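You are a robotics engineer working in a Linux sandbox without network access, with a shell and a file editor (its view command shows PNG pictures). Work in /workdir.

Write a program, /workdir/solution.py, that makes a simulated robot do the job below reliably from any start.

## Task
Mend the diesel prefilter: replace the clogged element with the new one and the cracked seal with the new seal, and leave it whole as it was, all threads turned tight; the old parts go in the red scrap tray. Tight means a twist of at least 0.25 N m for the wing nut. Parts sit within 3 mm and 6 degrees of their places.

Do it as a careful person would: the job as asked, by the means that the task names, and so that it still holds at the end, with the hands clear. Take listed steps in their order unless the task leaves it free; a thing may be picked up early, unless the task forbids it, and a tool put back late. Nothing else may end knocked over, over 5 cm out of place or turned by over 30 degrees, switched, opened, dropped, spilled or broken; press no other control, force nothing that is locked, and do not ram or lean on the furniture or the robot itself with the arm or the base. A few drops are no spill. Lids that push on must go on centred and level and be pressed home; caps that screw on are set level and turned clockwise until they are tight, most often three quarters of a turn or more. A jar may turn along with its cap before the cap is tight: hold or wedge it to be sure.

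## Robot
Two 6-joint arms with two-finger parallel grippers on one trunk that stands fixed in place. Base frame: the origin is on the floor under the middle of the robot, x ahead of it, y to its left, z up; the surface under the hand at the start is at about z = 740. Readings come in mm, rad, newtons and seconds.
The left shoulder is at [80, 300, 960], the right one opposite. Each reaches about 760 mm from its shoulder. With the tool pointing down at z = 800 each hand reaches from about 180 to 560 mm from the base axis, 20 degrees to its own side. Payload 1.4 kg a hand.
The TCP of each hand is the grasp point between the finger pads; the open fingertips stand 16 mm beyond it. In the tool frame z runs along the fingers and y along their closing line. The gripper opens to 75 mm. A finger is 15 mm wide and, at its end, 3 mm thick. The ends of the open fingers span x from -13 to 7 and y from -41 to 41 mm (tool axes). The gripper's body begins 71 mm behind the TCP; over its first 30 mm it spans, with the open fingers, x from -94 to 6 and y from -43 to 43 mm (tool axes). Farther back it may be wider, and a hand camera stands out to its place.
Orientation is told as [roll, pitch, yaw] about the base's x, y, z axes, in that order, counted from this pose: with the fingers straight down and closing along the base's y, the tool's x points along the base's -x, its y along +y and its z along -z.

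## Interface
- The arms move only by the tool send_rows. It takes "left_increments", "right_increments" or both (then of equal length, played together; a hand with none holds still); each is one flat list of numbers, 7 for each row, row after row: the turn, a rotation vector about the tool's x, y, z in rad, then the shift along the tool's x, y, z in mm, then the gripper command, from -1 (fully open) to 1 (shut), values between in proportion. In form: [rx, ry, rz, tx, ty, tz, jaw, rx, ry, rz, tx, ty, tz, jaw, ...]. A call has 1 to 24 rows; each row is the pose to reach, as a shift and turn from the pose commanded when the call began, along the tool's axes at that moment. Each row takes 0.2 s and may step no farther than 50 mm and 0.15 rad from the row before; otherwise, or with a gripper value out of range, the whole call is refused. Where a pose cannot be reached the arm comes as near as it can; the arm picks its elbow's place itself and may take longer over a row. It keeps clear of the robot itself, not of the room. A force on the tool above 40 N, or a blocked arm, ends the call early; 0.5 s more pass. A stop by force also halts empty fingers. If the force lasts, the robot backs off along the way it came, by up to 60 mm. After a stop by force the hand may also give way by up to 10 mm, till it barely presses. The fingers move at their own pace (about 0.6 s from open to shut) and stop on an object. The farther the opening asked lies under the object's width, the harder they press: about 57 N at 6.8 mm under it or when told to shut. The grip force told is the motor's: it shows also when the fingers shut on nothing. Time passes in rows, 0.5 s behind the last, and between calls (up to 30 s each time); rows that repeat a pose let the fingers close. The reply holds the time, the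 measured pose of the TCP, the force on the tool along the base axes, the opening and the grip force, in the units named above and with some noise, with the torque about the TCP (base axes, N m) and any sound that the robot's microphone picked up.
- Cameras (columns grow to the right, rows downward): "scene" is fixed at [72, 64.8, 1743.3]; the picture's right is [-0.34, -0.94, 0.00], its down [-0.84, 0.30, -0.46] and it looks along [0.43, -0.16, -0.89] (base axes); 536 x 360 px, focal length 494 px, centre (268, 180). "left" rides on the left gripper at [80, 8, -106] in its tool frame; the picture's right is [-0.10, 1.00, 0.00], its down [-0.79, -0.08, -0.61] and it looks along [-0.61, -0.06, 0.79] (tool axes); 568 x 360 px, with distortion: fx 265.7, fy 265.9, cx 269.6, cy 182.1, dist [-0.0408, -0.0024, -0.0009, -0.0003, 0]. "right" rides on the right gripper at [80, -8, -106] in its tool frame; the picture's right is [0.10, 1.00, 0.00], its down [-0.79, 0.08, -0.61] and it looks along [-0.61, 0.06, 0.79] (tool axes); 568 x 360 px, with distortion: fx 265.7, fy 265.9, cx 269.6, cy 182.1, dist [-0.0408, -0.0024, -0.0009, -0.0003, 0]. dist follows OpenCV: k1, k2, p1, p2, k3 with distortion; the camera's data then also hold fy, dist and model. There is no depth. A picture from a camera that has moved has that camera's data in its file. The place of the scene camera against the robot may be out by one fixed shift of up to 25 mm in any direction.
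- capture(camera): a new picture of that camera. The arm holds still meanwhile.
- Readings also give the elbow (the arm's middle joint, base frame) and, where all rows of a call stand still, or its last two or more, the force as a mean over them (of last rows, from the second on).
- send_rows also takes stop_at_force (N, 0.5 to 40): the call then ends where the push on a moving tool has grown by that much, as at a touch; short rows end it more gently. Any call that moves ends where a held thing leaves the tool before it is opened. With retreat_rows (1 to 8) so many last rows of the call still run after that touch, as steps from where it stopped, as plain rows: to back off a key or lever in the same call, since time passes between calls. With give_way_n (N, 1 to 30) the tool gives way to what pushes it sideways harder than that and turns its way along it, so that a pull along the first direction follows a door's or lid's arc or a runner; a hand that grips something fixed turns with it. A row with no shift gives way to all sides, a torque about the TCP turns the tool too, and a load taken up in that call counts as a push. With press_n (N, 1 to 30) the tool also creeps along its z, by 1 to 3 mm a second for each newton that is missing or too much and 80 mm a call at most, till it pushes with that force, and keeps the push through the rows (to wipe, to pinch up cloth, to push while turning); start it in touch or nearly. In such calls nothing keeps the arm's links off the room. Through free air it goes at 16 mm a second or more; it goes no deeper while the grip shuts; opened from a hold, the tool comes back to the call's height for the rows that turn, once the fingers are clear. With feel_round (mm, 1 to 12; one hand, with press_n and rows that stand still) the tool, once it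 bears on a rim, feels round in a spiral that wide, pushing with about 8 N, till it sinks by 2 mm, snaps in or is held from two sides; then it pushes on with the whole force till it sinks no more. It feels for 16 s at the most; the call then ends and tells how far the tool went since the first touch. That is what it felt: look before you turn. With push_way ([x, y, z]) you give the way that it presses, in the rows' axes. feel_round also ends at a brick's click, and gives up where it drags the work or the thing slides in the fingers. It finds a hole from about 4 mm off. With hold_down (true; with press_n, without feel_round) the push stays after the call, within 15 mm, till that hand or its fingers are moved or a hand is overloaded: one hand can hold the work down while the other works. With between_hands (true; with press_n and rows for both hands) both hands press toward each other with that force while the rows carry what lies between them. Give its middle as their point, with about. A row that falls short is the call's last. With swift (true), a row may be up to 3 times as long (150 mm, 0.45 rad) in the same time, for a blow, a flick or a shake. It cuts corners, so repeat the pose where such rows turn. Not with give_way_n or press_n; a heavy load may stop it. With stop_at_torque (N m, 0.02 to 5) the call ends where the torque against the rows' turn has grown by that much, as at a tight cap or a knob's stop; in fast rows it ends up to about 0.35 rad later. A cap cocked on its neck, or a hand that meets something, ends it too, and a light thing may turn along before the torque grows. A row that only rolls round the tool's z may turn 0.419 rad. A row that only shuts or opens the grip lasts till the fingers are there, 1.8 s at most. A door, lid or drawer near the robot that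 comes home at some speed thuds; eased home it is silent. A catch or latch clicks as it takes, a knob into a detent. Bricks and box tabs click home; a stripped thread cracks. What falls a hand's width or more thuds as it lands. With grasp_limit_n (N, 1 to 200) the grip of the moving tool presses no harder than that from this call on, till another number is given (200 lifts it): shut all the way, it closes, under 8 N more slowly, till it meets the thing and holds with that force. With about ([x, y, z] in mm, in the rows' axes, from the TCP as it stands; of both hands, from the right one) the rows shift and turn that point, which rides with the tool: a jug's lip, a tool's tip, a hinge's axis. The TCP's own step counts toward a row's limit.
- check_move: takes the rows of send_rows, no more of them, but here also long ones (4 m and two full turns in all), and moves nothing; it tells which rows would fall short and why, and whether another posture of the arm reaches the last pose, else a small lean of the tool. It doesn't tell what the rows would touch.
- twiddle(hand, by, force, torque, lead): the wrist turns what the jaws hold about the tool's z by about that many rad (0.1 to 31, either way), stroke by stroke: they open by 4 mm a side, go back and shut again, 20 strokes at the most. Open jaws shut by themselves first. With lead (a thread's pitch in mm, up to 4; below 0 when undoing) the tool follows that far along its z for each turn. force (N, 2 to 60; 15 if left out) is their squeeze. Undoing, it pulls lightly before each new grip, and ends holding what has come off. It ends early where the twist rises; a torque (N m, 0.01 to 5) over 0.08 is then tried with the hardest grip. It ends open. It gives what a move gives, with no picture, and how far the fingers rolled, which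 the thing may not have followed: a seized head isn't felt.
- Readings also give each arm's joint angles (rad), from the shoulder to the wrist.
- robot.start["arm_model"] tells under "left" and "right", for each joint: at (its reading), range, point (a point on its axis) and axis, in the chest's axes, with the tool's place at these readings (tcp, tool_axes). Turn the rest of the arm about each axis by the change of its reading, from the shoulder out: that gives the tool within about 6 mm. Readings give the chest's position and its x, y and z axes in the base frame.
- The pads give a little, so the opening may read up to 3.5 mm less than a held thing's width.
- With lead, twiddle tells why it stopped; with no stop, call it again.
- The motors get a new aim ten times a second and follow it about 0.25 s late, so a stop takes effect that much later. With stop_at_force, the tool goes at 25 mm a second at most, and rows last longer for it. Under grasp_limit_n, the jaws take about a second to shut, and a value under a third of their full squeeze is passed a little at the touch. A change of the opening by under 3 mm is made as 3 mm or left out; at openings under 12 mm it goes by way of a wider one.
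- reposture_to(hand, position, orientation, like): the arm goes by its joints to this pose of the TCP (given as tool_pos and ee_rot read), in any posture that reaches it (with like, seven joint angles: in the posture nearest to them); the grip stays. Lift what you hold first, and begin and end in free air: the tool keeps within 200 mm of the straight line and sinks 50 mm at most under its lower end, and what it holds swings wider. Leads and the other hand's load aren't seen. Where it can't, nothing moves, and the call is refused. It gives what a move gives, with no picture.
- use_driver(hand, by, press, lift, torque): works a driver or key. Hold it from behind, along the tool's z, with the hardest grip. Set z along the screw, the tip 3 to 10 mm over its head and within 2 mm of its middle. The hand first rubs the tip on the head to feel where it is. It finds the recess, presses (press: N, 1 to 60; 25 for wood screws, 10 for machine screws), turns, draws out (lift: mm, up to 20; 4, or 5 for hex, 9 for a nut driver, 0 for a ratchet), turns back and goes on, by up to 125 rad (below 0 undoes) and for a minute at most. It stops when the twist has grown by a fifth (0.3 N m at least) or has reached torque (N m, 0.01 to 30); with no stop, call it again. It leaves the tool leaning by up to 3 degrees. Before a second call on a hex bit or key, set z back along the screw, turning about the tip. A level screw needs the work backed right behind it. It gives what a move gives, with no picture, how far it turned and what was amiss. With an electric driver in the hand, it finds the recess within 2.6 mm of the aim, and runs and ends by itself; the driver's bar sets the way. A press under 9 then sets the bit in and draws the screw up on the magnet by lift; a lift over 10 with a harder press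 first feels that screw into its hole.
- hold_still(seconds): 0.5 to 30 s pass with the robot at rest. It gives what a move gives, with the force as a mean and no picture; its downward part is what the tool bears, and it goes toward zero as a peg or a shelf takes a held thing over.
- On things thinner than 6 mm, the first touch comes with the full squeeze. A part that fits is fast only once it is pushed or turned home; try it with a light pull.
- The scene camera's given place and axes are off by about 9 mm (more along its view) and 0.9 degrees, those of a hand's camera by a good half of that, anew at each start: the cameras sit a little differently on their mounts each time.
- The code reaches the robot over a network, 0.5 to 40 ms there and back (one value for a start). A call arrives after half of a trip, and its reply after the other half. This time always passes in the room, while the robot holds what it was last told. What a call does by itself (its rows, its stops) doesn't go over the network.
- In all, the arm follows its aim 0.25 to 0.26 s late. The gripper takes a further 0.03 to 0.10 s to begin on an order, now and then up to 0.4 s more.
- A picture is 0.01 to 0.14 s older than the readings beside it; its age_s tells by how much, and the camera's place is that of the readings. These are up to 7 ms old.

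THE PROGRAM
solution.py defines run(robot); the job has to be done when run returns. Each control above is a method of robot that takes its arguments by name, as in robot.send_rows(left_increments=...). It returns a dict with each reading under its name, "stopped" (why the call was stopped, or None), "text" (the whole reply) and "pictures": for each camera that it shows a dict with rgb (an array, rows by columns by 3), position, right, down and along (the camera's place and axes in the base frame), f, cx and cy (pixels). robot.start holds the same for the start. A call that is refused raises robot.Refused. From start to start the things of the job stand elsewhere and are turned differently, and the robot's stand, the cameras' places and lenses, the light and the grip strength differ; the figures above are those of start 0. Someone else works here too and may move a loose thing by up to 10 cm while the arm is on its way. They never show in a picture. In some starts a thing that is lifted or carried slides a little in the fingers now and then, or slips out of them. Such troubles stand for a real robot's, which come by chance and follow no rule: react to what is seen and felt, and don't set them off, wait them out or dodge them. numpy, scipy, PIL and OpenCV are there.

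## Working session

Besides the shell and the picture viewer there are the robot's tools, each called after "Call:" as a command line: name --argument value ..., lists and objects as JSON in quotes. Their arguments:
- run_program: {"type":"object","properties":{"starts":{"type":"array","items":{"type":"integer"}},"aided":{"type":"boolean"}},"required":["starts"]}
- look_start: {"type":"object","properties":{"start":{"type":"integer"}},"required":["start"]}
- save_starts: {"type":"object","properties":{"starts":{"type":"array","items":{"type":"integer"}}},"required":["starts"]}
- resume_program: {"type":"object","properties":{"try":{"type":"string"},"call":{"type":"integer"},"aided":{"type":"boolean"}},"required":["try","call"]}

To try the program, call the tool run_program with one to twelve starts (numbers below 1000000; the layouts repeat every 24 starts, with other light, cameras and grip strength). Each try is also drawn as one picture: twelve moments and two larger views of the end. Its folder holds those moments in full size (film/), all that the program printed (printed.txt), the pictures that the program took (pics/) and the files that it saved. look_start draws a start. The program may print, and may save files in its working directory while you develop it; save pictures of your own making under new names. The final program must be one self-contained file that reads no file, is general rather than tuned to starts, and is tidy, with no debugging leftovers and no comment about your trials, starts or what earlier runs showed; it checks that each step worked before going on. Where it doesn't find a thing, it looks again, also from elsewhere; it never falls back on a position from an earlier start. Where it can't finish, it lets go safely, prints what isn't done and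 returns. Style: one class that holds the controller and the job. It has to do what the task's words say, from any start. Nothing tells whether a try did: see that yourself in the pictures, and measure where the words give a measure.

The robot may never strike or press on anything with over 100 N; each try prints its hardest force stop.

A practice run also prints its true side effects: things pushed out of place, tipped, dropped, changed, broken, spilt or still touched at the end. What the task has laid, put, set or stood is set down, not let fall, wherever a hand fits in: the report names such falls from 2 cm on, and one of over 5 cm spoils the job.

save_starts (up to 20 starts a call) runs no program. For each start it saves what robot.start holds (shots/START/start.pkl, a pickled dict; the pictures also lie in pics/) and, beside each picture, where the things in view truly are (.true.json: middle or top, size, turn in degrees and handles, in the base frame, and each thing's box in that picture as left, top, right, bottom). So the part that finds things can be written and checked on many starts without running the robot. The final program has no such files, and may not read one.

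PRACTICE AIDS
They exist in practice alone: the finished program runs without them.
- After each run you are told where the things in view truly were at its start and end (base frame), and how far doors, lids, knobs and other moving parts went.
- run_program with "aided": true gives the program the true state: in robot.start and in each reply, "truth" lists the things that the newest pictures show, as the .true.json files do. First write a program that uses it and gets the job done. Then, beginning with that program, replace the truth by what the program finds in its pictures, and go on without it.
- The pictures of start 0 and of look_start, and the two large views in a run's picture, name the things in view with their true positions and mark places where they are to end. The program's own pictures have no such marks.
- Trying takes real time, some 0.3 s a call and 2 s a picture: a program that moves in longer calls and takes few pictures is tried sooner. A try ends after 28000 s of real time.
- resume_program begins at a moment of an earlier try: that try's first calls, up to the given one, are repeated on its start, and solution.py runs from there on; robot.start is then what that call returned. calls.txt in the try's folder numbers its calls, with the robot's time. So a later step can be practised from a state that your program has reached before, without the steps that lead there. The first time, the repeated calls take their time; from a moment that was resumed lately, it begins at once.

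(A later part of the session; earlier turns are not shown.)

```bash
cd /workdir && cat src/45_find.py src/50_plan.py
```

```text
    # ------------------------------------------------------------ finding

    def recognise(self, view, name, pose, doubt, start=None):
        """Fit a thing that is expected near a pose, first by its colours and then by its edges.

        Its apparent size gives its distance only to a percent or two, so that counts less.
        """
        patches = SHAPES[name].patches
        if start is None:
            start = self.home_in(view, patches, pose, doubt)
        ray = np.r_[0.015 * (np.linalg.inv(pose) @ self.camera(view))[:3, 3], 0, 0, 0]
        apparent = doubt + np.outer(ray, ray)
        fit = self.align(view, lambda pose: self.visible_edges(view, name, pose), pose, apparent, start)
        fit.likeness = self.likeness(view, patches, fit.pose[None])[0]
        change = gap(pose, fit.pose)
        pull = np.linalg.solve(apparent, change)
        fit.pose = pose @ step(doubt @ pull)
        fit.merit = fit.likeness / 2 + fit.share * fit.count / (fit.count + 8) - 0.004 * change @ pull
        fit.sure = fit.likeness > 0.25 and fit.share > 0.6 and fit.count > 30
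        return fit

    @staticmethod
    def best(fits):
        return max(fits, key=lambda fit: fit.merit, default=None)

    def search(self, view, name):
        """Fits of a thing at the places on the bench where the view has its colours."""
        shape, to_camera = SHAPES[name], np.linalg.inv(self.camera(view))
        unlike = np.uint8(self.colours(view)[shape.colour] < 0.2)
        away = cv2.distanceTransform(unlike, cv2.DIST_L2, 3) / view.lens["f"]
        places = grid(np.arange(150, 800, shape.stride), np.arange(-620, 620, shape.stride), [BENCH])
        if "leaflet" in self.things and name != "leaflet":
            x, y, _ = carry(np.linalg.inv(self.things["leaflet"] @ LEAFLET_FACE), places).T
            places = places[(x < -10) | (np.abs(y) > 220 + x)]
        fits = []
        for rest in shape.rests:
            middle = carry(rest, shape.middle)[0]
            points = carry(to_camera, places + middle * Z)
            pixels = (self.project(view, points) + 1.5).astype(int)
            inside = ((pixels > 0) & (pixels < np.array(away.shape[::-1]) - 1)).all(1)
            near = away[tuple(pixels[inside].T[::-1])] * points[inside, 2] < shape.hollow
            period = shape.symmetry if abs(rest[2, 2]) > 0.99 else 2 * np.pi
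            yaws = np.arange(0, period + 1e-9, shape.yaw_stride)
            poses = (shifted(places[inside][near])[:, None] @ turned(Z, yaws)
                     @ shifted(middle * (-1, -1, 0)) @ rest).reshape(-1, 4, 4)
            merit = self.likeness(view, shape.patches, poses)
            for _ in range(4):
                if not len(merit) or merit.max() < 0.15:
                    break
                pose = poses[merit.argmax()]
                merit[np.linalg.norm(poses[:, :3, 3] - pose[:3, 3], axis=1) < 5 * shape.stride] = -1
                doubt = spread((8, 8, 3), (0.015, 0.015, 0.2 if period else 0.001), pose)
                if not view.arm.sightings:
                    doubt = spread(8, (0.05, 0.05, 0.1))
                fits.append(self.recognise(view, name, pose, doubt))
        return [fit for fit in fits if fit.sure]

    def spot(self, views, name):
        """Search whole views for a thing, and note its place. Returns whether it was found."""
        fit = self.best([fit for view in views for fit in self.search(view, name)])
        if fit:
            self.things[name] = fit.pose
        return fit is not None

    def measure(self, view, name):
        """Measure a thing afresh, close to where it was last seen. Returns whether it is there."""
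        pose, shape = self.things[name], SHAPES[name]
        yaw = 0.1 if shape.symmetry or abs(pose[2, 2]) < 0.9 else 0.001
        ring = name in RINGS
        fit = self.recognise(view, name, pose, spread((6, 6, 6 if ring else 2), (0.01, 0.01, yaw), pose))
        if name in GRIPS and fit.share < 0.85:
            askew = self.recognise(view, name, pose, spread(8, (0.25, 0.25, yaw), pose))
            fit = askew if askew.merit > fit.merit + 0.12 else fit
        if fit.sure:
            self.things[name] = fit.pose
        return fit.sure

    def ring_on_spigot(self, view, name, way, tilt, rise):
        """Fit a ring that leans this way on the spigot: the more it leans, the farther aside it lies."""
        pose = shifted(self.seat(name)[:3, 3]) @ turned(Z, way) @ frame(tilt * Y, (30 * tilt ** 2 - 3 * tilt, 0, rise))
        fit = self.recognise(view, name, pose, spread((0.7 + 3 * tilt, 0.7 + 3 * tilt, 2.5),
                                                      (0.06 + tilt / 8, 0.06 + tilt / 8, 0.001)))
        core = carry(np.linalg.inv(self.things["head"]) @ fit.pose, circle(SEAL_RADIUS, 3, 24))
        fit.merit -= 0.2 * lean(fit.pose) + 0.08 * max(0, -distance(SHAPES["head"], core).min())
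        return fit

    def measure_on_stud(self, view, name):
        """Measure a part that has the stud through it. Returns whether it is there."""
        seat = self.seat(name)
        if name in RINGS:
            fit = self.best(self.ring_on_spigot(view, name, *trial) for trial in [
                *product([0], [0], [0, 5, 10]), *product(SPINS[::3], [0.25, 0.5], [8])])
            fit = self.ring_on_spigot(view, name, bearing(fit.pose[:3, 2]), lean(fit.pose),
                                      np.clip((fit.pose - seat)[2, 3], 0, 11))
        elif name == "nut":
            doubt = spread((0.8, 0.8, 4), (0.015, 0.015, 0.25))
            fit = self.best(self.recognise(view, name, seat @ frame(yaw * Z, 4 * Z), doubt)
                            for yaw in SPINS[:12:2])
        else:
            doubt = spread((0.8, 0.8, 2), (0.01, 0.01, 0.001))
            fit = self.best(self.recognise(view, name, pose, doubt, pose)
                            for pose in seat @ shifted(np.outer(range(0, 21, 4), Z)))
        there = fit.share > 0.55 and fit.count > 12 and fit.likeness > 0.05
        if there:
            self.things[name] = fit.pose
        return there

    def measure_rest(self, view):
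        """Find the wooden rest by its edges, where the new seal lies on it."""
        seal = self.things["new seal"]
        if 8 < seal[2, 3] - BENCH < 16:
            poses = shifted(seal[:3, 3] - 12 * Z) @ turned(Z, np.arange(0, np.pi, 0.15))
            doubt = spread((3, 3, 0.5), (0.005, 0.005, 0.08))
            fit = max((self.recognise(view, "rest", pose, doubt, pose) for pose in poses),
                      key=lambda fit: fit.count)
            if fit.share > 0.6:
                self.things["rest"] = fit.pose

    def middle(self, name):
        return carry(self.things[name], SHAPES[name].middle)[0]

    def on_stud(self, name):
        return np.hypot(*(self.middle(name) - self.things["head"][:3, 3])[:2]) < 20

    def review(self, view, but=()):
        """Check that the loose things in view still lie where they did. Returns whether all do."""
        unmoved = True
        for name in list(self.things):
            if name in ("head", "rest", *but) or self.on_stud(name):
                continue
            pose, patches = self.things[name], SHAPES[name].patches
            if self.in_sight(view, carry(pose, patches[:, :3]), but=[name]).mean() < 0.85:
                continue
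            near = self.home_in(view, patches, pose, spread(5, 0.02))
            if self.likeness(view, patches, near[None])[0] < 0.2 and self.spot([view], name):
                unmoved &= np.linalg.norm(gap(pose, self.things[name])[:3]) < 12
        return unmoved

    def look_at(self, point, name=None, distance=140, side=0.0):
        """A picture of a point from a free place, by the arm that has the better one."""
        turns, tilts = grid(np.arange(-4, 5) * 0.4, [-0.3, -0.05, 0.2, 0.45, 0.7]).T
        choices = []
        for arm, farther in product(self.fit_arms(), (0, 60)):
            poses = (tool_pose(point, bearing(point - arm.shoulder) + turns, tilts)
                     @ shifted(-(distance + farther) * Z))
            cost = self.strain(arm, poses[:, None], OPEN, margin=20)
            cost += (turns - side) ** 2 + 4 * (tilts - 0.2) ** 2 + farther / 60 + 1.5 * arm.at_home
            around_it = point + circle(25, 0, 8)
            for index in np.flatnonzero(np.isfinite(cost)):
                eye = (poses[index] @ arm.mount)[:3, 3]
                cost[index] += 8 * self.hidden(eye, around_it, but=[name]).mean()
            choices.append((cost.min(), arm, poses[cost.argmin()]))
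        cost, arm, pose = min(choices, key=lambda choice: choice[0])
        if not np.isfinite(cost):
            raise Setback("no camera can be brought over the place")
        self.travel(arm, pose, OPEN)
        return self.look_round(arm)

    def look_round(self, arm):
        """A picture with the hand at rest, tied to the filter's head if that is near."""
        self.jaws(arm, arm.width, 1)
        view = self.look(arm)
        if np.hypot(*(self.tool(arm) - self.things["head"])[:2, 3]) < 120:
            self.sight_head(view)
        return view

    def confirm(self, name):
        """Take a close look at a thing, from one side after another. Returns whether it is there."""
        for side in (0, 1.2, -1.2):
            view = self.look_at(self.middle(name), name, side=side)
            if self.on_stud(name):
                if self.measure_on_stud(view, name):
                    return True
            elif self.measure(view, name):
                if name == "new seal":
                    self.measure_rest(view)
                self.review(view, but=[name])
                return True
            else:
                self.spot([view], name)
        self.last_seen = self.middle(name)
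        del self.things[name]
        return False

    def locate(self, name):
        """Find a thing: where it was last seen, else on the stud, else anywhere on the bench."""
        if name in self.things and self.confirm(name):
            return
        if name in SEATS and np.hypot(*(self.last_seen - self.things["head"][:3, 3])[:2]) < 40:
            view = self.look_at(carry(self.seat(name), SHAPES[name].middle)[0], name)
            if self.measure_on_stud(view, name) or self.spot([view], name) and self.confirm(name):
                return
        places = grid([270, 480], [-400, -140, 140, 400], [BENCH])
        places = places[np.argsort(np.linalg.norm(places - self.last_seen, axis=1))]
        for side, place in [*product([0], places), *product([1.2, -1.2], places[:3])]:
            with suppress(Setback):
                if self.spot([self.look_at(place, None, 230, side)], name) and self.confirm(name):
                    return
        raise Setback(f"the {name} is nowhere to be seen")

    # ------------------------------------------------------------ planning

    def clearance(self, arm, joints, balls, but=(), worth=1.0):
        """For each set of joint angles: how far balls on the tool stay from everything known."""
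        centres, radii = balls[:, :3], balls[:, 3]
        points = carry(self.true_pose(arm, arm.errors, joints + arm.slack, arm.play), centres)
        x, y, z = np.moveaxis(carry(self.forward(arm, joints), centres), -1, 0)
        from_body = np.min([np.hypot(np.maximum(x - BEAM_FRONT, 0), np.maximum(z - BEAM_TOP, 0)) - 20,
                            np.hypot(x - arm.shoulder[0], y - arm.shoulder[1]) - 68, x - MAST,
                            arm.side * y + OTHER_ARM], axis=0)
        free = np.minimum(points[..., 2] - BENCH - radii, 3 * (from_body - radii) / worth)
        for name, pose in self.things.items():
            if name not in but:
                low, high = SHAPES[name].bounds
                local = (points - pose[:3, 3]) @ pose[:3, :3]
                beyond = np.maximum(low - local, local - high).max(-1) - radii
                near = beyond * worth < np.minimum((free * worth).min(1, keepdims=True), 80)
                apart = distance(SHAPES[name], local[near]) - np.broadcast_to(radii, near.shape)[near]
                free[near] = np.minimum(free[near], apart)
        return (free * worth).min(1)

    def strain(self, arm, ways, width, but=(), margin=2.0):
        """The cost of each way (a row of tool poses): infinite if out of reach or blocked.

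        At work on a part the fingertips are placed most exactly, so their room is worth more.
        """
        joints, room = self.solve(arm, ways)
        room, cost, balls = room.min(1), np.full(len(ways), np.inf), gripper_balls(width)
        worth = np.interp(balls[:, 2], (-55, -14, 12), (1, 2, 5)) if but else 1.0
        for chunk in np.array_split(np.flatnonzero(room > 0.06), len(ways) // 200 + 1):
            if len(chunk):
                free = self.clearance(arm, joints[chunk].reshape(-1, 6), balls, but, worth)
                free = free.reshape(len(chunk), -1).min(1) - margin
                cost[chunk] = np.where(free > 0, 20 / (np.abs(free) + 2) + 0.2 / room[chunk], np.inf)
        return cost + self.whim(len(cost))

    def whim(self, count=None):
        """A random cost that grows with each setback, so that a retry goes another way."""
        return self.setbacks * self.random.random(count)

    def within_reach(self, arm, poses):
        """The pose(s), leaning outward by as little as the arm needs to get there."""
        pivots = shifted(poses[..., :3, 3])
        axes = np.cross(unit((poses[..., :3, 3] - arm.shoulder) * (1, 1, 0)), Z)
        leaning = pivots @ turned(axes, np.arange(0, 0.5, 0.01)) @ np.linalg.inv(pivots) @ poses
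        least = np.minimum(self.solve(arm, leaning)[1], 0.05).argmax(0)
        return np.take_along_axis(leaning, np.asarray(least)[None, ..., None, None], 0)[0]

    def way_out(self, places, tools):
        """Tool poses from a part's place upward, till the part is free of the stud or the bench."""
        over_stud = np.linalg.norm((places - self.things["head"])[..., :2, 3], axis=-1) < 20
        lift = np.where(over_stud, BENCH + STUD_TOP + 14 - places[..., 2, 3], 45)
        return shifted(np.multiply.outer(np.multiply.outer(lift, [0, 0.15, 0.4, 0.7, 1]), Z)) @ tools[..., None, :, :]

    def best_stance(self, arm, name, tool, width, places, costs):
        """The cheapest of these places for a part, with the tool so on it, and its cost."""
        tools = places @ tool
        costs = costs + 3 * np.maximum(np.abs(tools[:, 2, 1]) - abs(tool[2, 1]), 0)
        best = np.inf, None
        for chunk in np.array_split(np.argsort(costs), len(costs) // 100 + 1):
            if costs[chunk[0]] + 1 < best[0]:
                cost = costs[chunk] + self.strain(arm, self.way_out(places[chunk], tools[chunk]), width, [name])
                if cost.min() < best[0]:
                    best = cost.min(), places[chunk[cost.argmin()]]
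        return best

    def spins(self, name, grip):
        """The poses that all mean the same place of a part, and their costs with this grip.

        A ring is best taken where it is highest, and upright only where it lies on something.
        """
        poses = self.things[name] @ turned(Z, SPINS[::12] if name == "nut" else SPINS)
        if name not in RINGS:
            return poses, np.zeros(len(poses))
        under = carry(poses, grid([1 - SEAL_RADIUS], [-9, 9], [-4]))
        height = under[..., 2].mean(1)
        free = np.min([under[..., 2].ravel() - BENCH] + [
            distance(SHAPES[other], carry(np.linalg.inv(pose), under.reshape(-1, 3)))
            for other, pose in self.things.items() if other != name], axis=0)
        backed = (free.reshape(-1, 2) < 0).all(1)
        return poses, np.where(backed == grip.backed, (height.max() - height) / 2, np.inf)

    def plan(self, name, places, costs):
        """The arm, grip and spin with which a part is best brought to one of these places."""
        best = SimpleNamespace(cost=np.inf)
        for grip, arm in product(GRIPS[name], self.fit_arms()):
            cost = grip.cost + arm.at_home + self.whim()
            if cost < best.cost:
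                taking, start = self.best_stance(arm, name, grip.tool, grip.gape, *self.spins(name, grip))
                cost += taking
            if cost < best.cost:
                cost += self.best_stance(arm, name, grip.tool, grip.gape, places, costs)[0]
            if cost < best.cost:
                best = SimpleNamespace(cost=cost, arm=arm, grip=grip, start=start)
        return best if np.isfinite(best.cost) else None

    @staticmethod
    def stances(name, points, costs, tilts=(0,)):
        """The poses of a part put down on these points, at each spin and tilt, and their costs."""
        shape, tipped = SHAPES[name], turned(Y, np.array(tilts))
        lowest = carry(tipped, shape.shell)[..., 2].min(1, keepdims=True)
        tipped = shifted(carry(tipped, shape.middle)[:, 0] * (-1, -1, 0) - lowest * Z) @ tipped
        poses = shifted(points)[:, None, None] @ turned(Z, SPINS)[:, None] @ tipped
        costs = np.reshape(costs, (-1, 1, 1)) + 4 * np.abs(tilts)
        return poses.reshape(-1, 4, 4), np.broadcast_to(costs, poses.shape[:3]).ravel()

    def nearest_arm(self, point):
        return min(self.fit_arms(), key=lambda arm: np.hypot(*(point - arm.shoulder)[:2]))

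    def parking(self, name, source, onward):
        """Free places on the bench between two points, with room for a hand, and their costs."""
        points = grid(np.arange(240, 600, 15), np.arange(-480, 481, 15), [BENCH])
        cost = (np.linalg.norm(points - source, axis=1) + np.linalg.norm(points - onward, axis=1)) / 300
        cost += (np.maximum(300 - points[:, 0], 0) / 40) ** 2
        for end in (source, onward):
            out = np.linalg.norm((points - self.nearest_arm(end).shoulder)[:, :2], axis=1)
            cost += (np.maximum(np.abs(out - 360) - 80, 0) / 25) ** 2
        radius, _, height = SHAPES[name].bounds[1]
        for other, pose in self.things.items():
            if other != name:
                free = distance(SHAPES[other], carry(np.linalg.inv(pose), points + 5 * Z)) - radius
                wanted = 35 + 0.7 * min(max(height, SHAPES[other].bounds[1][2]), 92)
                cost += np.where(free > 25, (np.maximum(wanted - free, 0) / 25) ** 2, np.inf)
        bare = np.max([self.likeness(view, BARE_BENCH, shifted(points)) for view in self.surveys], axis=0)
        cost += 6 * np.maximum(0.7 - bare, 0)
        chosen = []
        for index in np.argsort(cost)[:150]:
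            if len(chosen) < 6 and all(np.linalg.norm(points[index] - points[i]) > 40 for i in chosen):
                chosen.append(index)
        return points[chosen], cost[chosen]

    def tray_places(self, name):
        """Free places in the tray, and their costs."""
        local = grid([-18, 0, 18], [-48, -24, 0, 24, 48], [4])
        points = carry(self.things["tray"], local) * (1, 1, 0) + (BENCH + local) * Z
        cost = np.abs(local[:, 0]) / 60
        if name not in RINGS:
            cost += (48 - np.abs(local[:, 1])) / 30
        for other in set(GRIPS) & set(self.things) - {name}:
            apart = np.linalg.norm((points - self.middle(other))[:, :2], axis=1)
            cost += np.where(apart > 62, 120 / (apart + 60), np.inf)
        return points, cost

    def destinations(self, name, source, goal):
        """Where a part may go, best first: its goal, the bench, or the bench without standing it up."""
        if goal == "stud":
            yield goal, self.stances(name, carry(self.things["head"], GATES[name][1] * Z), 0)
        tilts = (0.15, 0.3, 0.45) if name in RINGS else (0,)
        if goal == "tray":
            yield goal, self.stances(name, *self.tray_places(name), tilts)
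        parking = self.parking(name, source, self.middle("tray" if goal == "tray" else "head"))
        yield "bench", self.stances(name, *parking, tilts)
        for tilt in (0.3, 0.6, 1.57, 1.9):
            yield "bench", self.stances(name, *parking, (tilt, -tilt))

    def raised(self, arm, pose, balls, height):
        """Joint angles from a pose up to where all the balls are this high, drawn in if need be."""
        rise = BENCH + height - (carry(pose, balls[:, :3])[:, 2] - np.maximum(balls[:, 3], 0)).min()
        inward = unit((arm.shoulder - pose[:3, 3]) * (1, 1, 0))
        path = []
        for up in np.linspace(0, rise, int(max(rise, 0) / 40) + 2)[1:] if rise > 3 else []:
            joints, room = self.solve(arm, shifted(up * Z + np.outer(np.arange(0, 240, 15), inward)) @ pose)
            path.append(np.clip(joints[np.argmax(np.minimum(room, 0.06))],
                                arm.limits[0] + 0.05, arm.limits[1] - 0.05))
        return path

    def route(self, arm, goal, width):
        """Rows of joint angles to a pose, over the top of things and slowly near them."""
        balls = gripper_balls(width)
        if arm.load:
            shell = carry(arm.hold, SHAPES[arm.load].shell)
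            balls = np.r_[balls, np.c_[shell, np.zeros(len(shell))]]
        start, end, routes = self.goal_tool(arm), self.solve(arm, goal)[0], []
        between = frame((arm.goal[0] + end[0]) / 2 * Z, arm.shoulder) @ tool_pose([370, 0, 30], 0, 0.2)
        for first, second, *detour in ((0, 0), (110, 110), (190, 110), (110, 190), (190, 190),
                                       (220, 220, self.solve(arm, between)[0])):
            corners = np.array([*self.raised(arm, start, balls, first), *detour,
                                *self.raised(arm, goal, balls, second)[::-1], end])
            path = np.vstack([arm.goal, self.paced(arm, corners, 7, 0.04)])
            poses = self.true_pose(arm, arm.errors, path, arm.play)
            free = self.clearance(arm, path, balls)
            moves = np.diff(carry(poses, balls[::8, :3]), axis=0)
            lowest = carry(poses, balls[:, :3])[..., 2].min(1) - BENCH
            pace = np.clip(10 + 0.2 * free[1:], 10, np.where(lowest[1:] > 180, 40, 24))
            time = np.maximum(np.linalg.norm(moves, axis=2).max(1) / pace,
                              np.linalg.norm(gap(poses[:-1], poses[1:])[:, 3:], axis=1) / 0.115)
            sideways = np.linalg.norm(moves[..., :2], axis=2).max(1)
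            cost = (time @ (1 + (np.maximum(25 - free[1:], 0) / 5) ** 2)
                    + sideways @ (lowest[1:] < 100) / 3)
            if free.min() > min(4, free[0] - 2, free[-1] - 2):
                routes.append((cost, path, time))
        if not routes:
            raise Setback("there is no free way for the hand")
        return self.rows_by_time(*min(routes, key=lambda route: route[0])[1:])

    def travel(self, arm, goal, width=None):
        """Bring the tool to a pose through free air, with the other arm out of the way."""
        for other in self.arms:
            if other is not arm:
                self.go_home(other)
        width = arm.width if width is None or arm.load else width
        self.follow_route(arm, goal, width)

    def follow_route(self, arm, goal, width):
        self.trim(arm)
        arm.at_home, arm.trimmed = False, np.zeros(6)
        self.insist(self.send(arm, self.route(arm, goal, max(width, self.opening(arm))), width))

    def go_home(self, arm):
        if not arm.at_home:
            home = tool_pose([270, arm.side * 440, BENCH + 260], arm.side * 0.3, 0.2)
            self.follow_route(arm, home, arm.width)
            arm.at_home = True

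    @staticmethod
    def insist(stopped):
        if stopped:
            raise Setback(f"a move was stopped: {stopped}")
```

```bash
cd /workdir && cat src/60_handle.py src/70_job.py src/90_run.py
```

```text
    # ------------------------------------------------------------ picking and placing

    def lower(self, arm, goal, tolerance=1.0, point=(0, 0, 0), short=10):
        """Come down on a pose: settle just short of it, between the fingers' planes, then go on."""
        self.insist(self.glide(arm, self.backed_off(goal, short), 15))
        self.settle(arm, self.backed_off(goal, short), tolerance, point)

    @staticmethod
    def backed_off(tool, by):
        return shifted(by * unit(Z - tool[2, 1] * tool[:3, 1])) @ tool

    def withdraw(self, arm, top):
        """Take the open fingers off a part, and rise to a pose above it."""
        self.glide(arm, self.backed_off(self.tool(arm), 16), 15)
        self.glide(arm, top, 25)

    def pick(self, name, plan):
        """Look closely at a part, grip it and lift it clear."""
        arm, grip, on_stud = plan.arm, plan.grip, self.on_stud(name)
        self.things[name] = plan.start
        top = self.way_out(plan.start, plan.start @ grip.tool)[-1]
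        self.travel(arm, top, grip.gape)
        view = self.look_round(arm)
        if not on_stud:
            there = self.measure(view, name) and np.linalg.norm(gap(plan.start, self.things[name])[:3]) < 12
            if not (self.review(view, but=[name]) and there):
                raise Setback(f"the {name} or something near it has moved")
        tool = self.things[name] @ grip.tool
        try:
            self.lower(arm, tool, short=14)
            self.insist(self.glide(arm, shifted(-4 * grip.backed * Z) @ tool, 8))
            if not grip.backed:
                within = 1.4 if name in RINGS else 2.5
                self.settle(arm, tool, within, 11 * Z, within, tries=3)
            opening = self.jaws(arm, 0, grasp_limit_n=grip.force)
            if abs(opening - grip.width) > 3:
                raise Setback(f"the fingers did not get hold of the {name}")
        except Setback:
            self.jaws(arm, grip.gape)
            self.withdraw(arm, top)
            raise
        hold, held = np.linalg.inv(grip.tool), self.tool(arm)
        off = (np.linalg.inv(held) @ self.things.pop(name) - hold)[:3, 3]
        arm.load, arm.grip, arm.hold = name, grip, shifted(off * (1, 0, 1)) @ hold
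        self.insist(self.glide(arm, shifted((top[2, 3] - held[2, 3]) * Z) @ held, 14))
        self.trim(arm)

    def check_load(self, arm, view):
        """Measure how the part sits in the fingers."""
        ring, fits = arm.load in RINGS, []
        for wider in (1, 4):
            sizes = np.r_[1.5, 0.4, 1.5, 0.05 if ring else 0.01, 0.04, 0.03 if ring else 0.01]
            slides = shifted(10 * Z) @ step(np.diag(sizes) / 100) @ shifted(-10 * Z)
            root = 100 * wider * gap(arm.hold, slides @ arm.hold)
            pose = self.view_tool(view) @ arm.hold
            fit = self.recognise(view, arm.load, pose, root.T @ root, pose if wider == 1 else None)
            fit.merit -= 0.02 * wider
            fits.append(fit)
        fit = self.best(fits)
        if fit.share > 0.5 and fit.count > 15:
            arm.hold = np.linalg.inv(self.view_tool(view)) @ fit.pose

    def bring_over(self, arm, places, costs):
        """Carry the load over the best of these places. Returns that place, or None."""
        for _ in range(4):
            tool = np.linalg.inv(arm.hold)
            place = self.best_stance(arm, arm.load, tool, arm.grip.gape, places, costs)[1]
            if place is None:
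                return None
            self.travel(arm, self.way_out(place, place @ tool)[-1])
            view = self.look_round(arm)
            self.check_load(arm, view)
            if not self.review(view):
                raise Setback("something has moved near the place")
            if np.linalg.norm(gap(np.eye(4), arm.hold @ tool) / np.repeat([5, 0.1], 3)) < 1:
                return place
        raise Setback(f"the {arm.load} does not sit still in the fingers")

    def let_go(self, arm, place, top):
        """Release the load where it stands, and rise."""
        if np.linalg.norm(gap(self.tool(arm), self.goal_tool(arm))[:3]) > 2 or arm.load == "bowl":
            self.retrim(arm, np.zeros(6))
            self.glide(arm, shifted(-0.5 * Z) @ self.tool(arm))
        self.things[arm.load], arm.load = place, None
        self.jaws(arm, arm.grip.gape)
        self.withdraw(arm, top)

    def set_down(self, arm, place):
        """Stand the load on the bench or in the tray, from just above."""
        tool, top = place @ np.linalg.inv(arm.hold), self.goal_tool(arm)
        self.lower(arm, tool, 2.5)
        self.insist(self.glide(arm, shifted((-1 if arm.load in RINGS else -4) * Z) @ tool, 6))
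        self.let_go(arm, place, top)

    def thread_on(self, arm, place):
        """Lower the load over the stud, centring it before each narrow spot."""
        name, top = arm.load, self.goal_tool(arm)
        gates, end = GATES[name]

        def tool_at(foot):
            return shifted(aside + (foot - end) * Z) @ place @ np.linalg.inv(arm.hold)

        ahead, aside = unit(np.cross(top[:3, 1], Z)), 0
        self.settle(arm, tool_at(STUD_TOP + 14), 4, arm.hold[:3, 3], 8)
        for foot, mouth in gates:
            for attempt, aside in enumerate(np.outer((0, 0, 2, -2, 4, -4), ahead)):
                self.insist(self.glide(arm, tool_at(foot + 7), 14))
                if attempt or foot < STUD_TOP - 20:
                    self.check_load(arm, self.look_round(arm))
                self.settle(arm, tool_at(foot + 5), 0.6, carry(arm.hold, mouth * Z)[0], tries=4)
                deepest = max(foot - 12, end)
                self.glide(arm, tool_at(max(foot - 12, end - 4 * (name not in RINGS))), 6)
                if name == "nut":
                    self.check_load(arm, self.look_round(arm))
                off = (self.tool(arm) @ arm.hold - place)[:3, 3] - (deepest - end) * Z
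                if off[2] < max(3.5, (foot - deepest) / 2) and (name != "nut" or np.hypot(*off[:2]) < 2.2):
                    break
            else:
                self.glide(arm, top, 14)
                raise Setback(f"the {name} does not go over the stud")
        if name in RINGS:
            self.settle(arm, tool_at(end), 0.7, arm.hold[:3, 3], 2, tries=4)
        else:
            self.glide(arm, tool_at(end - 4), 8)
        self.let_go(arm, place, top)

    def arrived(self, name, goal):
        """Whether a part, as last seen, lies where it should."""
        pose = self.things[name]
        if goal == "tray":
            x, y, z = carry(np.linalg.inv(self.things["tray"]), self.middle(name))[0]
            return abs(x) < 50 and abs(y) < 80 and z < (20 if name in RINGS else 42)
        if goal == "bench":
            return distance(SHAPES["head"], carry(np.linalg.inv(self.things["head"]), self.middle(name)))[0] > 55
        off = gap(self.things["head"], pose)
        if name in RINGS:
            return np.hypot(*off[:2]) < 7 and lean(pose) < 0.4 and self.clasping(name, 1) is not None
        return np.hypot(*off[:2]) < 4 and off[2] < GATES[name][1] + 3 and lean(pose) < 0.2

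    def transfer(self, name, goal):
        """Bring a part to the bench, the tray or the stud, by way of the bench if need be."""
        for _ in range(6):
            arm = next((arm for arm in self.arms if arm.load == name), None)
            if goal == "tray" and (not arm or goal not in self.things):
                self.locate("tray")
            if not arm:
                self.locate(name)
                if self.arrived(name, goal):
                    return
                plans = (self.plan(name, *stances) for _, stances in self.destinations(name, self.middle(name), goal))
                plan = next(filter(None, plans), None)
                if not plan:
                    raise Setback(f"no hand can get at the {name}")
                self.pick(name, plan)
                arm = plan.arm
            for where, stances in self.destinations(name, (self.tool(arm) @ arm.hold)[:3, 3], goal):
                place = self.bring_over(arm, *stances)
                if place is not None:
                    (self.thread_on if where == "stud" else self.set_down)(arm, place)
                    break
            else:
                raise Setback(f"the {name} cannot be put down as it is held")
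        raise Setback(f"the {name} does not stay where it is put")

    # ------------------------------------------------------------ the job

    def fit_arms(self):
        """The arms that are calibrated well enough to work with."""
        return [arm for arm in self.arms if len(arm.sightings) >= 5]

    def find_filter(self, arm):
        """Look over the bench from high up until the filter's head is in view."""
        for x, y, heading, tilt in ((280, 180, -0.6, 0.2), (300, 250, 0.1, 0.2), (280, 100, -0.9, 0.35)):
            self.travel(arm, tool_pose([x, arm.side * y, BENCH + 320], arm.side * heading, tilt), OPEN)
            self.jaws(arm, OPEN, 1)
            view = self.look(arm)
            self.sight_fingers(view)
            fit = self.best(self.search(view, "head"))
            if fit and fit.count > 80:
                if "head" not in self.things:
                    self.things["head"] = frame(bearing(fit.pose[:3, 0]) * Z, [*fit.pose[:2, 3], BENCH])
                    self.things.update({name: self.seat(name) for name in SEATS if "new" not in name})
                if self.sight_head(view, ("head", "bowl"), fit.pose):
                    return view
        return None

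    def calibrate_on_filter(self, arm):
        """Look at the filter from several sides, to learn this arm's errors."""
        head, views = self.things["head"][:3, 3], []
        leans, nearer = np.r_[np.arange(0, 0.6, 0.1), [0.6] * 6], np.r_[[0] * 6, range(0, 150, 25)]
        drawn_in = frame(np.outer(leans, -Y), np.outer(nearer, -X)) @ shifted(np.outer(60 * leans, Z))
        for heading, tilt, back, up in ((0, 0.4, 50, 180), (0, 0.75, 100, 130), (1, 0.35, 30, 150),
                                        (1.6, 0, -10, 130), (0, 0.15, 0, 130), (-1, 0.35, 30, 150),
                                        (-1.6, 0, -10, 130)):
            poses = (frame(bearing(head - arm.shoulder) * Z, head + 80 * Z) @ drawn_in
                     @ turned(Z, heading) @ tool_pose([-back, 0, up], 0, tilt))
            usable = np.isfinite(self.strain(arm, poses[:, None], OPEN, margin=15))
            if usable.any():
                self.travel(arm, poses[usable.argmax()])
                self.jaws(arm, OPEN, 1)
                views.append(self.look(arm))
                self.sight_fingers(views[-1])
                self.sight_head(views[-1], ("head", "bowl"))
        return views

    def survey(self):
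        """Find the filter, calibrate both arms on it, and find the other things."""
        for arm in self.arms[::-1]:
            view = arm not in self.fit_arms() and self.find_filter(arm)
            if view:
                views = [view] + self.calibrate_on_filter(arm)
                if arm in self.fit_arms():
                    self.surveys += views[:2]
        if not self.fit_arms():
            raise Setback("the filter is nowhere to be seen")
        self.last_seen = self.middle("head")
        self.spot(self.surveys, "leaflet")
        for name in ("tray", "new element", "new seal"):
            if not self.spot(self.surveys, name):
                self.locate(name)

    def sight_nut(self, arm):
        """Look down on the nut on the stud. Returns the heading across its wings, and its height."""
        head = self.things["head"][:3, 3]
        for side in (0, 0.9, -0.9):
            above = tool_pose(head + 208 * Z, self.outward(arm) + side, 0.3)
            self.travel(arm, self.within_reach(arm, above), OPEN)
            if self.measure_on_stud(self.look_round(arm), "nut"):
                nut = self.things["nut"]
                return bearing(nut[:3, 0]), np.clip(nut[2, 3] - BENCH, SEATS["nut"], NUT_FREE)
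        raise Setback("the nut is not on the stud")

    def outward(self, arm):
        return bearing(self.middle("head") - arm.shoulder)

    def on_nut(self, arm, heading, foot):
        """The tool's pose with the tips of the nut's wings between the pads."""
        tool = tool_pose(self.things["head"][:3, 3] + (foot + 20.5) * Z, heading, 0.2)
        return self.within_reach(arm, tool) @ shifted(3 * X)

    def straddle_nut(self, arm, heading, foot):
        self.travel(arm, self.on_nut(arm, heading, foot + 32), NUT_GAPE)
        self.insist(self.glide(arm, self.on_nut(arm, heading, foot), 10))
        self.settle(arm, self.on_nut(arm, heading, foot), 0.7)

    def swing(self, arm, start, end, foot, rows, **options):
        """Turn the tool about the stud. Returns why it was stopped, or None."""
        headings = np.linspace(start, end, rows + 1)[1:]
        return self.send(arm, self.solve(arm, self.on_nut(arm, headings, foot))[0], **options)

    def regrip_nut(self, arm, start, end, foot):
        """Let go of the nut, swing back half a turn and take its tips again."""
        headings = np.r_[start, np.linspace(start, end, 10), end, end, end]
        self.insist(self.send(arm, self.solve(arm, self.on_nut(arm, headings, foot))[0],
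                              [NUT_GAPE] * 12 + [NUT_PINCH] * 2, swift=True))

    def leave_nut(self, arm):
        self.jaws(arm, NUT_GAPE)
        self.glide(arm, self.within_reach(arm, shifted(34 * Z) @ self.tool(arm)))

    def unscrew(self):
        """Undo the nut in half turns until it lifts off the stud, and keep hold of it."""
        arm, grip = self.nearest_arm(self.middle("head")), GRIPS["nut"][0]
        end = self.outward(arm) + np.pi / 2
        for _ in range(6):
            heading, foot = self.sight_nut(arm)
            turn = (end - heading - 0.25) % np.pi + 0.25
            self.straddle_nut(arm, end - turn, foot)
            self.jaws(arm, NUT_SQUEEZE, grasp_limit_n=200)
            for stroke in range(5):
                if stroke:
                    turn = np.pi
                    self.regrip_nut(arm, end, end - turn, foot)
                self.insist(self.swing(arm, end - turn, end, foot, 10 if stroke else 20, swift=True))
                foot = min(foot + PITCH * turn / (2 * np.pi), NUT_FREE)
                if foot > NUT_FREE - 0.8:
                    held = self.tool(arm)
                    self.glide(arm, self.on_nut(arm, end, foot + 11), 6)
                    if (self.tool(arm) - held)[2, 3] > 6 and abs(self.opening(arm) - grip.width) < 2:
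                        del self.things["nut"]
                        nut = frame(end * Z, self.things["head"][:3, 3] + foot * Z)
                        arm.load, arm.grip, arm.hold = "nut", grip, np.linalg.inv(held) @ nut
                        return
                    self.glide(arm, self.on_nut(arm, end, foot))
            self.leave_nut(arm)
        raise Setback("the nut does not come off")

    def screw_on(self):
        """Put the nut on the stud, run it down in half turns and tighten it."""
        self.transfer("nut", "stud")
        arm, snug = self.nearest_arm(self.middle("head")), False
        end = self.outward(arm) - np.pi / 2
        for _ in range(9):
            heading, foot = self.sight_nut(arm)
            turn = (heading - end - 0.25) % np.pi + 0.25
            self.straddle_nut(arm, end + turn, foot)
            if snug and self.tighten(arm, end + turn, foot):
                return
            snug = not snug and self.run_down(arm, end + turn, end, foot)
        raise Setback("the nut does not get tight")

    def run_down(self, arm, start, end, foot):
        """Give the nut a few half turns, pressing at first. Returns whether it has met the bowl."""
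        self.jaws(arm, NUT_PINCH, grasp_limit_n=200)
        stopped = self.swing(arm, start, end, foot - 6 * (foot > NUT_FREE - 2), 24, stop_at_torque=0.15)
        for _ in range(4):
            if not stopped:
                foot = max(foot - PITCH / 2, SEATS["nut"])
                self.regrip_nut(arm, end, end + np.pi, foot)
                stopped = self.swing(arm, end + np.pi, end, foot, 23, stop_at_torque=0.15)
        self.leave_nut(arm)
        return bool(stopped)

    def tighten(self, arm, heading, foot):
        """Twist the nut home. Returns whether it took the torque and has stayed there."""
        self.jaws(arm, NUT_SQUEEZE, grasp_limit_n=200)
        stopped = self.swing(arm, heading, heading - 0.55, foot, 22, stop_at_torque=0.55) or ""
        reached = bearing(self.tool(arm)[:3, 1]) - np.pi / 2
        self.leave_nut(arm)
        heading, foot = self.sight_nut(arm)
        return "torque" in stopped and wrap(heading - reached, np.pi) < 0.15 and foot < SEATS["nut"] + 3

    def clasping(self, name, side):
        """Two ways up from a grip across a seal: as it lies, and level in its seat. None if no room."""
        arm, seat, ring = self.nearest_arm(self.middle("head")), self.seat(name), self.things[name]
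        ring = frame(unit(np.cross(Z, ring[:3, 2])) * lean(ring), ring[:3, 3])
        places = np.array([ring, shifted(seat[:3, 3])]) @ turned(Z, SPINS)[:, None]
        ways = self.way_out(places, places @ CLASP)
        cost = self.strain(arm, ways.reshape(len(SPINS), -1, 4, 4), OPEN, [name])
        cost += 3 * wrap(SPINS - self.outward(arm) - 1.3 * side) ** 2
        return ways[cost.argmin()] if np.isfinite(cost.min()) else None

    def clasp_seal(self, name, side):
        """Come down round the stud and grip a seal across, where the stud keeps it round.

        Returns the arm and its way up from the pose that holds the seal level in its seat.
        """
        arm, ways = self.nearest_arm(self.middle("head")), self.clasping(name, side)
        if ways is None:
            raise Setback(f"the hand has no room round the {name}")
        way, level = ways
        self.travel(arm, way[-1], OPEN)
        self.settle(arm, way[-1], 3, height=8)
        self.lower(arm, way[0], short=14)
        self.insist(self.glide(arm, way[0], 8))
        self.settle(arm, way[0], 1, height=2.5, tries=3)
        if abs(self.jaws(arm, 0, grasp_limit_n=200) - 56) > 3:
            self.unclasp(arm, way)
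            raise Setback(f"the fingers did not get hold of the {name}")
        return arm, level

    def unclasp(self, arm, way):
        self.jaws(arm, OPEN)
        self.glide(arm, way[-1], 20)

    def seated(self, name, within):
        """Whether a seal, as last seen, lies in its seat all round."""
        off = carry(np.linalg.inv(self.seat(name)) @ self.things[name], circle(SEAL_RADIUS, 0, 8))
        return self.on_stud(name) and off[:, 2].max() < within

    def unseat_old_seal(self):
        """Pull the old seal out of its seat, and leave it lying loosely on the spigot."""
        if self.setbacks:
            self.locate("old seal")
        for side in (1, -1, 1):
            if not self.seated("old seal", 8):
                return
            arm, way = self.clasp_seal("old seal", side)
            for pull in (28, 45, 62, 80):
                self.glide(arm, shifted(pull * Z) @ way[0], 12)
                if (self.tool(arm) - way[0])[2, 3] > max(pull / 2, 16):
                    break
            self.settle(arm, shifted(14.5 * Z) @ way[0], 0.8, 7 * Z, 1.5)
            self.unclasp(arm, way)
            self.locate("old seal")
        raise Setback("the old seal is still in its seat")

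    def fit_new_seal(self):
        """Lay the new seal on the spigot, level it and push it home, from both sides."""
        self.transfer("new seal", "stud")
        for attempt, side in enumerate((1, -1, 1, -1)):
            arm, way = self.clasp_seal("new seal", side)
            rise = (self.things["new seal"] - self.seat("new seal"))[2, 3]
            self.glide(arm, shifted((rise + 3 * (rise > 7)) * Z) @ way[0], 8)
            self.send(arm, self.paced(arm, self.bearing_down(arm, way[0], 30 + 2 * attempt), 8))
            self.jaws(arm, 0, 3)
            self.send(arm, self.paced(arm, self.bearing_down(arm, way[0], 1), 20))
            self.unclasp(arm, way)
            self.locate("new seal")
            if self.seated("new seal", 4) and attempt:
                return
        raise Setback("the new seal is not home in its seat")

    def clear_away(self):
        """Put down whatever is still held, and take both hands away."""
        for arm in self.arms:
            if arm.load:
                self.transfer(arm.load, "bench")
        for arm in self.arms:
            self.go_home(arm)

    def persist(self, action, *arguments):
        """Do a step, anew after each setback. Returns whether it got done."""
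        for self.setbacks in range(8):
            try:
                action(*arguments)
                return True
            except (Setback, self.robot.Refused) as trouble:
                print(f"Setback: {trouble}")
        return False

    def mend(self):
        steps = [
            ("find the filter and the new parts", self.survey),
            ("unscrew the wing nut", self.unscrew),
            ("put the wing nut aside", self.transfer, "nut", "bench"),
            ("take off the bowl", self.transfer, "bowl", "bench"),
            ("take off the collar", self.transfer, "collar", "bench"),
            ("put the clogged element in the tray", self.transfer, "old element", "tray"),
            ("pull off the cracked seal", self.unseat_old_seal),
            ("put the cracked seal in the tray", self.transfer, "old seal", "tray"),
            ("fit the new seal", self.fit_new_seal),
            ("fit the new element", self.transfer, "new element", "stud"),
            ("put the collar back", self.transfer, "collar", "stud"),
            ("put the bowl back", self.transfer, "bowl", "stud"),
            ("screw the wing nut tight", self.screw_on)]
        while steps and self.persist(*steps[0][1:]):
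            del steps[0]
        self.persist(self.clear_away)
        print("Not done: " + "; ".join(what for what, *_ in steps) if steps else "The filter is mended.")


def run(robot):
    PrefilterMender(robot).mend()
```

```bash
cd /workdir && cat dev/full.py dev/dry.py dev/dryall dev/mk dev/tb
```

```text
TN={'new seal':'new seal','new element':'new element','collar':'element collar','bowl':'filter bowl','nut':'wing nut','old element':'clogged element','old seal':'cracked seal','rest':'seal rest','tray':'red scrap tray','leaflet':'leaflet'}
HT={'new seal':6,'old seal':6,'new element':60,'old element':60,'collar':19,'bowl':92,'nut':23,'rest':12,'tray':30,'leaflet':265}
TRACE = []; _print = print
class Quit(BaseException): pass
def print(*a):
    TRACE.append(' '.join(map(str, a)))
    if TRACE[-1].startswith('Setback') and sum(x.startswith('Setback') for x in TRACE) > LIMIT: raise Quit
class Dev(PrefilterMender):
    def log(s, *a): print(s.robot.n, 't%.0f' % s.reading['clock'], *a)
    def err(s, name, pose):
        H = s.things['head']; p = carry(np.linalg.inv(H) @ pose, HT[name] / 2 * Z)[0]; out = f'at {p.round(1)} lean {np.degrees(lean(pose)):.0f}'
        t = s.robot.truth.get(TN[name]); fresh = any(x['name'] == TN[name] for x in s.robot.log[-1][2].get('truth') or [])
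        if 'filter bowl' in s.robot.truth and not hasattr(s, 'fc'): s.fc = np.r_[s.robot.truth['filter bowl']['centre'][:2], BENCH]
        if t and fresh and hasattr(s, 'fc'):
            out += f" err {(p - (np.r_[t['centre'][:2], sum(t['foot_top_z']) / 2] - s.fc)).round(1)} tilt {t['tilt']}"
            if name == 'nut': out += ' yawerr %.0f' % np.degrees(wrap(gap(H, pose)[5] - np.radians(t['yaw'] + 90), np.pi))
        return out
    def recognise(s, *a, **k): f = super().recognise(*a, **k); s.__dict__.setdefault('_f', []).append(f); s._f = s._f[-12:]; return f
    def q(s, pose):
        f = min(s._f, key=lambda f: np.abs(f.pose - pose).max()) if pose is not None else s.best(s._f); s._f = []
        return f'[{f.likeness:.2f} {f.share:.2f} {f.count}]'
    def measure(s, v, n): s._f = []; ok = super().measure(v, n); s.log('measure', n, ok, s.q(s.things[n] if ok else None), s.err(n, s.things[n])); return s.cheat(n, ok)
    def measure_on_stud(s, v, n): s._f = []; ok = super().measure_on_stud(v, n); s.log('onstud', n, ok, s.q(s.things[n] if ok else None), s.err(n, s.things.get(n, s.seat(n)))); return s.cheat(n, ok)
    def cheat(s, n, ok):
        t = s.robot.truth.get(TN[n])
        if not CHEAT or not t or t['tilt'] > 2: return ok
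        P = s.things['head'] @ frame(Z * np.radians(t['yaw'] + 90), np.r_[t['centre'][:2], sum(t['foot_top_z']) / 2 - HT[n] / 2] - s.fc)
        if not ok or (n in RINGS and s.on_stud(n)): s.things[n] = P
        return True
    def spot(s, v, n): ok = super().spot(v, n); s.log('spot', n, ok, s.err(n, s.things[n]) if ok else ''); return ok
    def check_load(s, arm, v):
        h = arm.hold; s._f = []; r = super().check_load(arm, v); P = s.view_tool(v) @ arm.hold; d = gap(h, arm.hold)
        s.log('load', arm.load, s.q(P), 'change %.1f %.0f' % (np.linalg.norm(d[:3]), np.degrees(np.linalg.norm(d[3:]))), 'open', s.opening(arm), s.err(arm.load, P)); return r
    def sight_head(s, v, *a):
        b = s.view_tool(v); ok = super().sight_head(v, *a); d = np.linalg.norm((s.view_tool(v) - b)[:3, 3])
        if not ok or d > 1.5: s.log('head', v.arm.name, ok, 'shift %.1f' % d)
        return ok
    def settle(s, arm, goal, *a, **k):
        n = s.robot.n; ok = super().settle(arm, goal, *a, **k)
        if not ok: s.log('settle FAILED', (s.tool(arm) - goal)[:3, 3])
        return ok
    def pick(s, n, plan):
        s.log('PICK', n, plan.arm.name, 'grip', [g.tool.tobytes() for g in GRIPS[n]].index(plan.grip.tool.tobytes()), 'cost %.1f' % plan.cost); super().pick(n, plan); s.log('picked', s.opening(plan.arm))
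    def let_go(s, arm, place, *a): s.log('let go', arm.load, 'off', (s.tool(arm) @ arm.hold - place)[:3, 3].round(1), 'F', s.read(arm, 'force')); super().let_go(arm, place, *a)
    def send(s, arm, *a, **k):
        n = len(s.robot.log)
        try: return super().send(arm, *a, **k)
        finally:
            for _, _, o in s.robot.log[n:]:
                x = [x[:150] for x in o['text'].split('\n') if 'heard' in x or 'out of reach' in x]
                if x or o['stopped']: s.log('!!', (o['stopped'] or '')[:80], *x, '@', '/'.join(f.name for f in traceback.extract_stack()[-4:-1]))
    def persist(s, action, *a):
        s.log('== STEP', action.__name__, *a); s.stage = getattr(s, 'stage', -1) + 1
        return s.stage < getattr(s, 'skip', 0) or super().persist(action, *a)
def finish(job):
    open('trace.txt', 'w').write('\n'.join(TRACE) + '\n'); job.robot.save()
    _print('t=%.0f' % job.reading['clock'], ' | '.join(x[:70] for x in TRACE if x.startswith(('Setback', 'Not done', 'The filter', 'Traceback')))[:400])
def run(robot):
    job = begin(robot, *RESUME, cls=Dev)
    if RESUME: job.skip, job.stage = job.stage, -1
    try: job.mend()
    except Quit: pass
    except Exception: print(traceback.format_exc())
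    finally: finish(job)
RESUME = (); LIMIT = 3; CHEAT = False
# planning-only dry run: perfect kinematics, vision stubbed
import sys; sys.path.insert(0,'/workdir/dev')
from lg import *
import json
def layout(n):
    T={}
    for f in glob.glob(f'/workdir/shots/{n}/pics/*.true.json'):
        for t in json.load(open(f))['things']: T[t['name']]=t
    W={k:frame(Z*np.radians(T[v]['yaw']+90),[*T[v]['centre'][:2],T[v]['foot_top_z'][0]]) for k,v in TN.items() if v in T}
    W['head']=shifted([*W['bowl'][:2,3],BENCH]); W.setdefault('tray',shifted(270*Y)@W['head'])
    for k in SEATS:
        if 'new' not in k: W[k]=W['head']@shifted(SEATS[k]*Z)
    return W
class Fake:
    Refused=EOFError
    def __init__(s,n): s.start=pickle.load(open(f'/workdir/shots/{n}/start.pkl','rb')); s.r={k:v for k,v in s.start.items() if k!='pictures'}; s.t=0; s.n=0
    def send_rows(s,**k):
        h='left' if 'left_increments' in k else 'right'; rows=np.reshape(k[h+'_increments'],(-1,7)); arm=s.job.arms[HANDS.index(h)]
        P=frame(np.r_[np.zeros((1,3)),rows[:,:3]],np.r_[np.zeros((1,3)),rows[:,3:6]]); d=np.linalg.norm(gap(P[:-1],P[1:]).reshape(-1,2,3),axis=2).max(0)/(3 if k.get('swift') else 1)
        assert d[0]<=50 and d[1]<=.15,d
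        T=arm.aim@P[-1]; s.t+=.2*len(rows)+.5; s.n+=1
        s.r={**s.r,h+'_tool_pos':T[:3,3],h+'_ee_rot':Rotation.from_matrix((T@turned(Y,-np.pi))[:3,:3]).as_euler('xyz'),'stopped':None,'text':''}
        w=(1-rows[-1,6])*OPEN/2; s.r[h+'_opening']=44.8 if round(w) in (38,41) else w if w>1 else s.job.gw
        if 'stop_at_torque' in k: s.r['stopped']='torque'
        return s.r
class Dry(PrefilterMender):
    def survey(s):
        s.things=dict(s.W); s.last_seen=s.middle('head'); s.surveys=[0]; s.gw=58; s.notes=[]
        for a in s.arms: a.sightings=[0]*5; a.errors=a.errors+s.random.normal(size=30)*ERROR_SIZES*np.r_[np.full(24,.8),np.full(6,.4)]
        for a in s.arms: s.go_home(a)
    def likeness(s,v,p,poses): return np.ones(len(poses))
    def look_round(s,arm): s.jaws(arm,arm.width,1); s.robot.t+=2
    def measure(s,*a): return True
    measure_on_stud=measure_rest=check_load=measure
    def review(s,*a,**k): return True
    def settle(s,arm,goal,*a,**k): s.send(arm,s.paced(arm,s.solve(arm,goal)[0],20)); s.robot.t+=1.4
    def unscrew(s): s.things['nut']=shifted(7*Z)@s.things['nut']; super().unscrew()
    def tighten(s,arm,*a): super().tighten(arm,*a); return True
    def clasp_seal(s,n,*a): s.gw=56; r=super().clasp_seal(n,*a); s.things[n]=s.seat(n)@shifted(10*Z*(n=='old seal')); return r
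    def pick(s,name,plan):
        s.gw=plan.grip.width; s.notes.append(f"{name.replace(' ','')[:4]}:{plan.arm.name[0]}{[g is plan.grip for g in GRIPS[name]].index(True)}/{plan.cost:.0f}"); super().pick(name,plan)
    def send(s,arm,path,*a,**k):
        q=np.atleast_2d(path); room=min((q-arm.limits[0]).min(),(arm.limits[1]-q).min(),q[:,2].min()-.3)
        if room<.02: s.notes.append(f'ROOM{room:.2f}@'+'/'.join(f.name for f in traceback.extract_stack()[-4:-1]))
        return super().send(arm,path,*a,**k)
def one(n,seed=0,move=False):
    W=layout(n); rng=np.random.default_rng(seed*100+n)
    if not {'new seal','new element'}<=set(W): print(n,'incomplete',set(TN)-set(W)); return
    if move:
        k=rng.choice(['new seal','new element'])
        while 1:
            a=rng.uniform(0,7); P=W[k].copy(); P[:2,3]+=rng.uniform(40,100)*np.array([np.cos(a),np.sin(a)]); P[2,3]=BENCH
            if P[0,3]>200 and min(distance(SHAPES[o],carry(np.linalg.inv(Q),P[:3,3]))[0] for o,Q in W.items() if o!=k)>45: break
        W[k]=P; print(k,P[:2,3].round(),end=' ')
    R=Fake(n); j=R.job=Dry(R); j.W=W; j.random=rng; t=time.time(); j.mend(); print(n,f'{R.t:.0f}s {R.n} calls cpu {time.time()-t:.0f}',*dict.fromkeys(j.notes))
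if __name__=='__main__':
    for n in eval(sys.argv[1]): one(n,int(sys.argv[2]),len(sys.argv)>3)
#!/bin/bash
cd /workdir; export OMP_NUM_THREADS=1 OPENBLAS_NUM_THREADS=1
(python3 dev/dry.py 'range(12)' "$@" > /tmp/o1 2>&1 & sleep 2; python3 dev/dry.py 'range(12,24)' "$@" > /tmp/o2 2>&1; wait); cat /tmp/o1 /tmp/o2 | grep -v mended | uniq | sed 's/ calls cpu [0-9]*//' | cut -c1-230
#!/bin/bash
cd /workdir; cat src/[1-8]*.py dev/rec.py $(for f in "$@"; do echo dev/$f; done) > solution.py; python3 -m py_compile solution.py
#!/bin/bash
# troubles of runs matching $1
for d in /workdir/runs/$1*; do echo "## ${d##*/}"; grep -v 'torque grew' $d/trace.txt | grep -E -B${2:-0} '^Setback|!!|FAILED|Error' | grep -v -E '^--|^Setback: a move' | cut -c1-${3:-210} | head -${4:-8}; done
```

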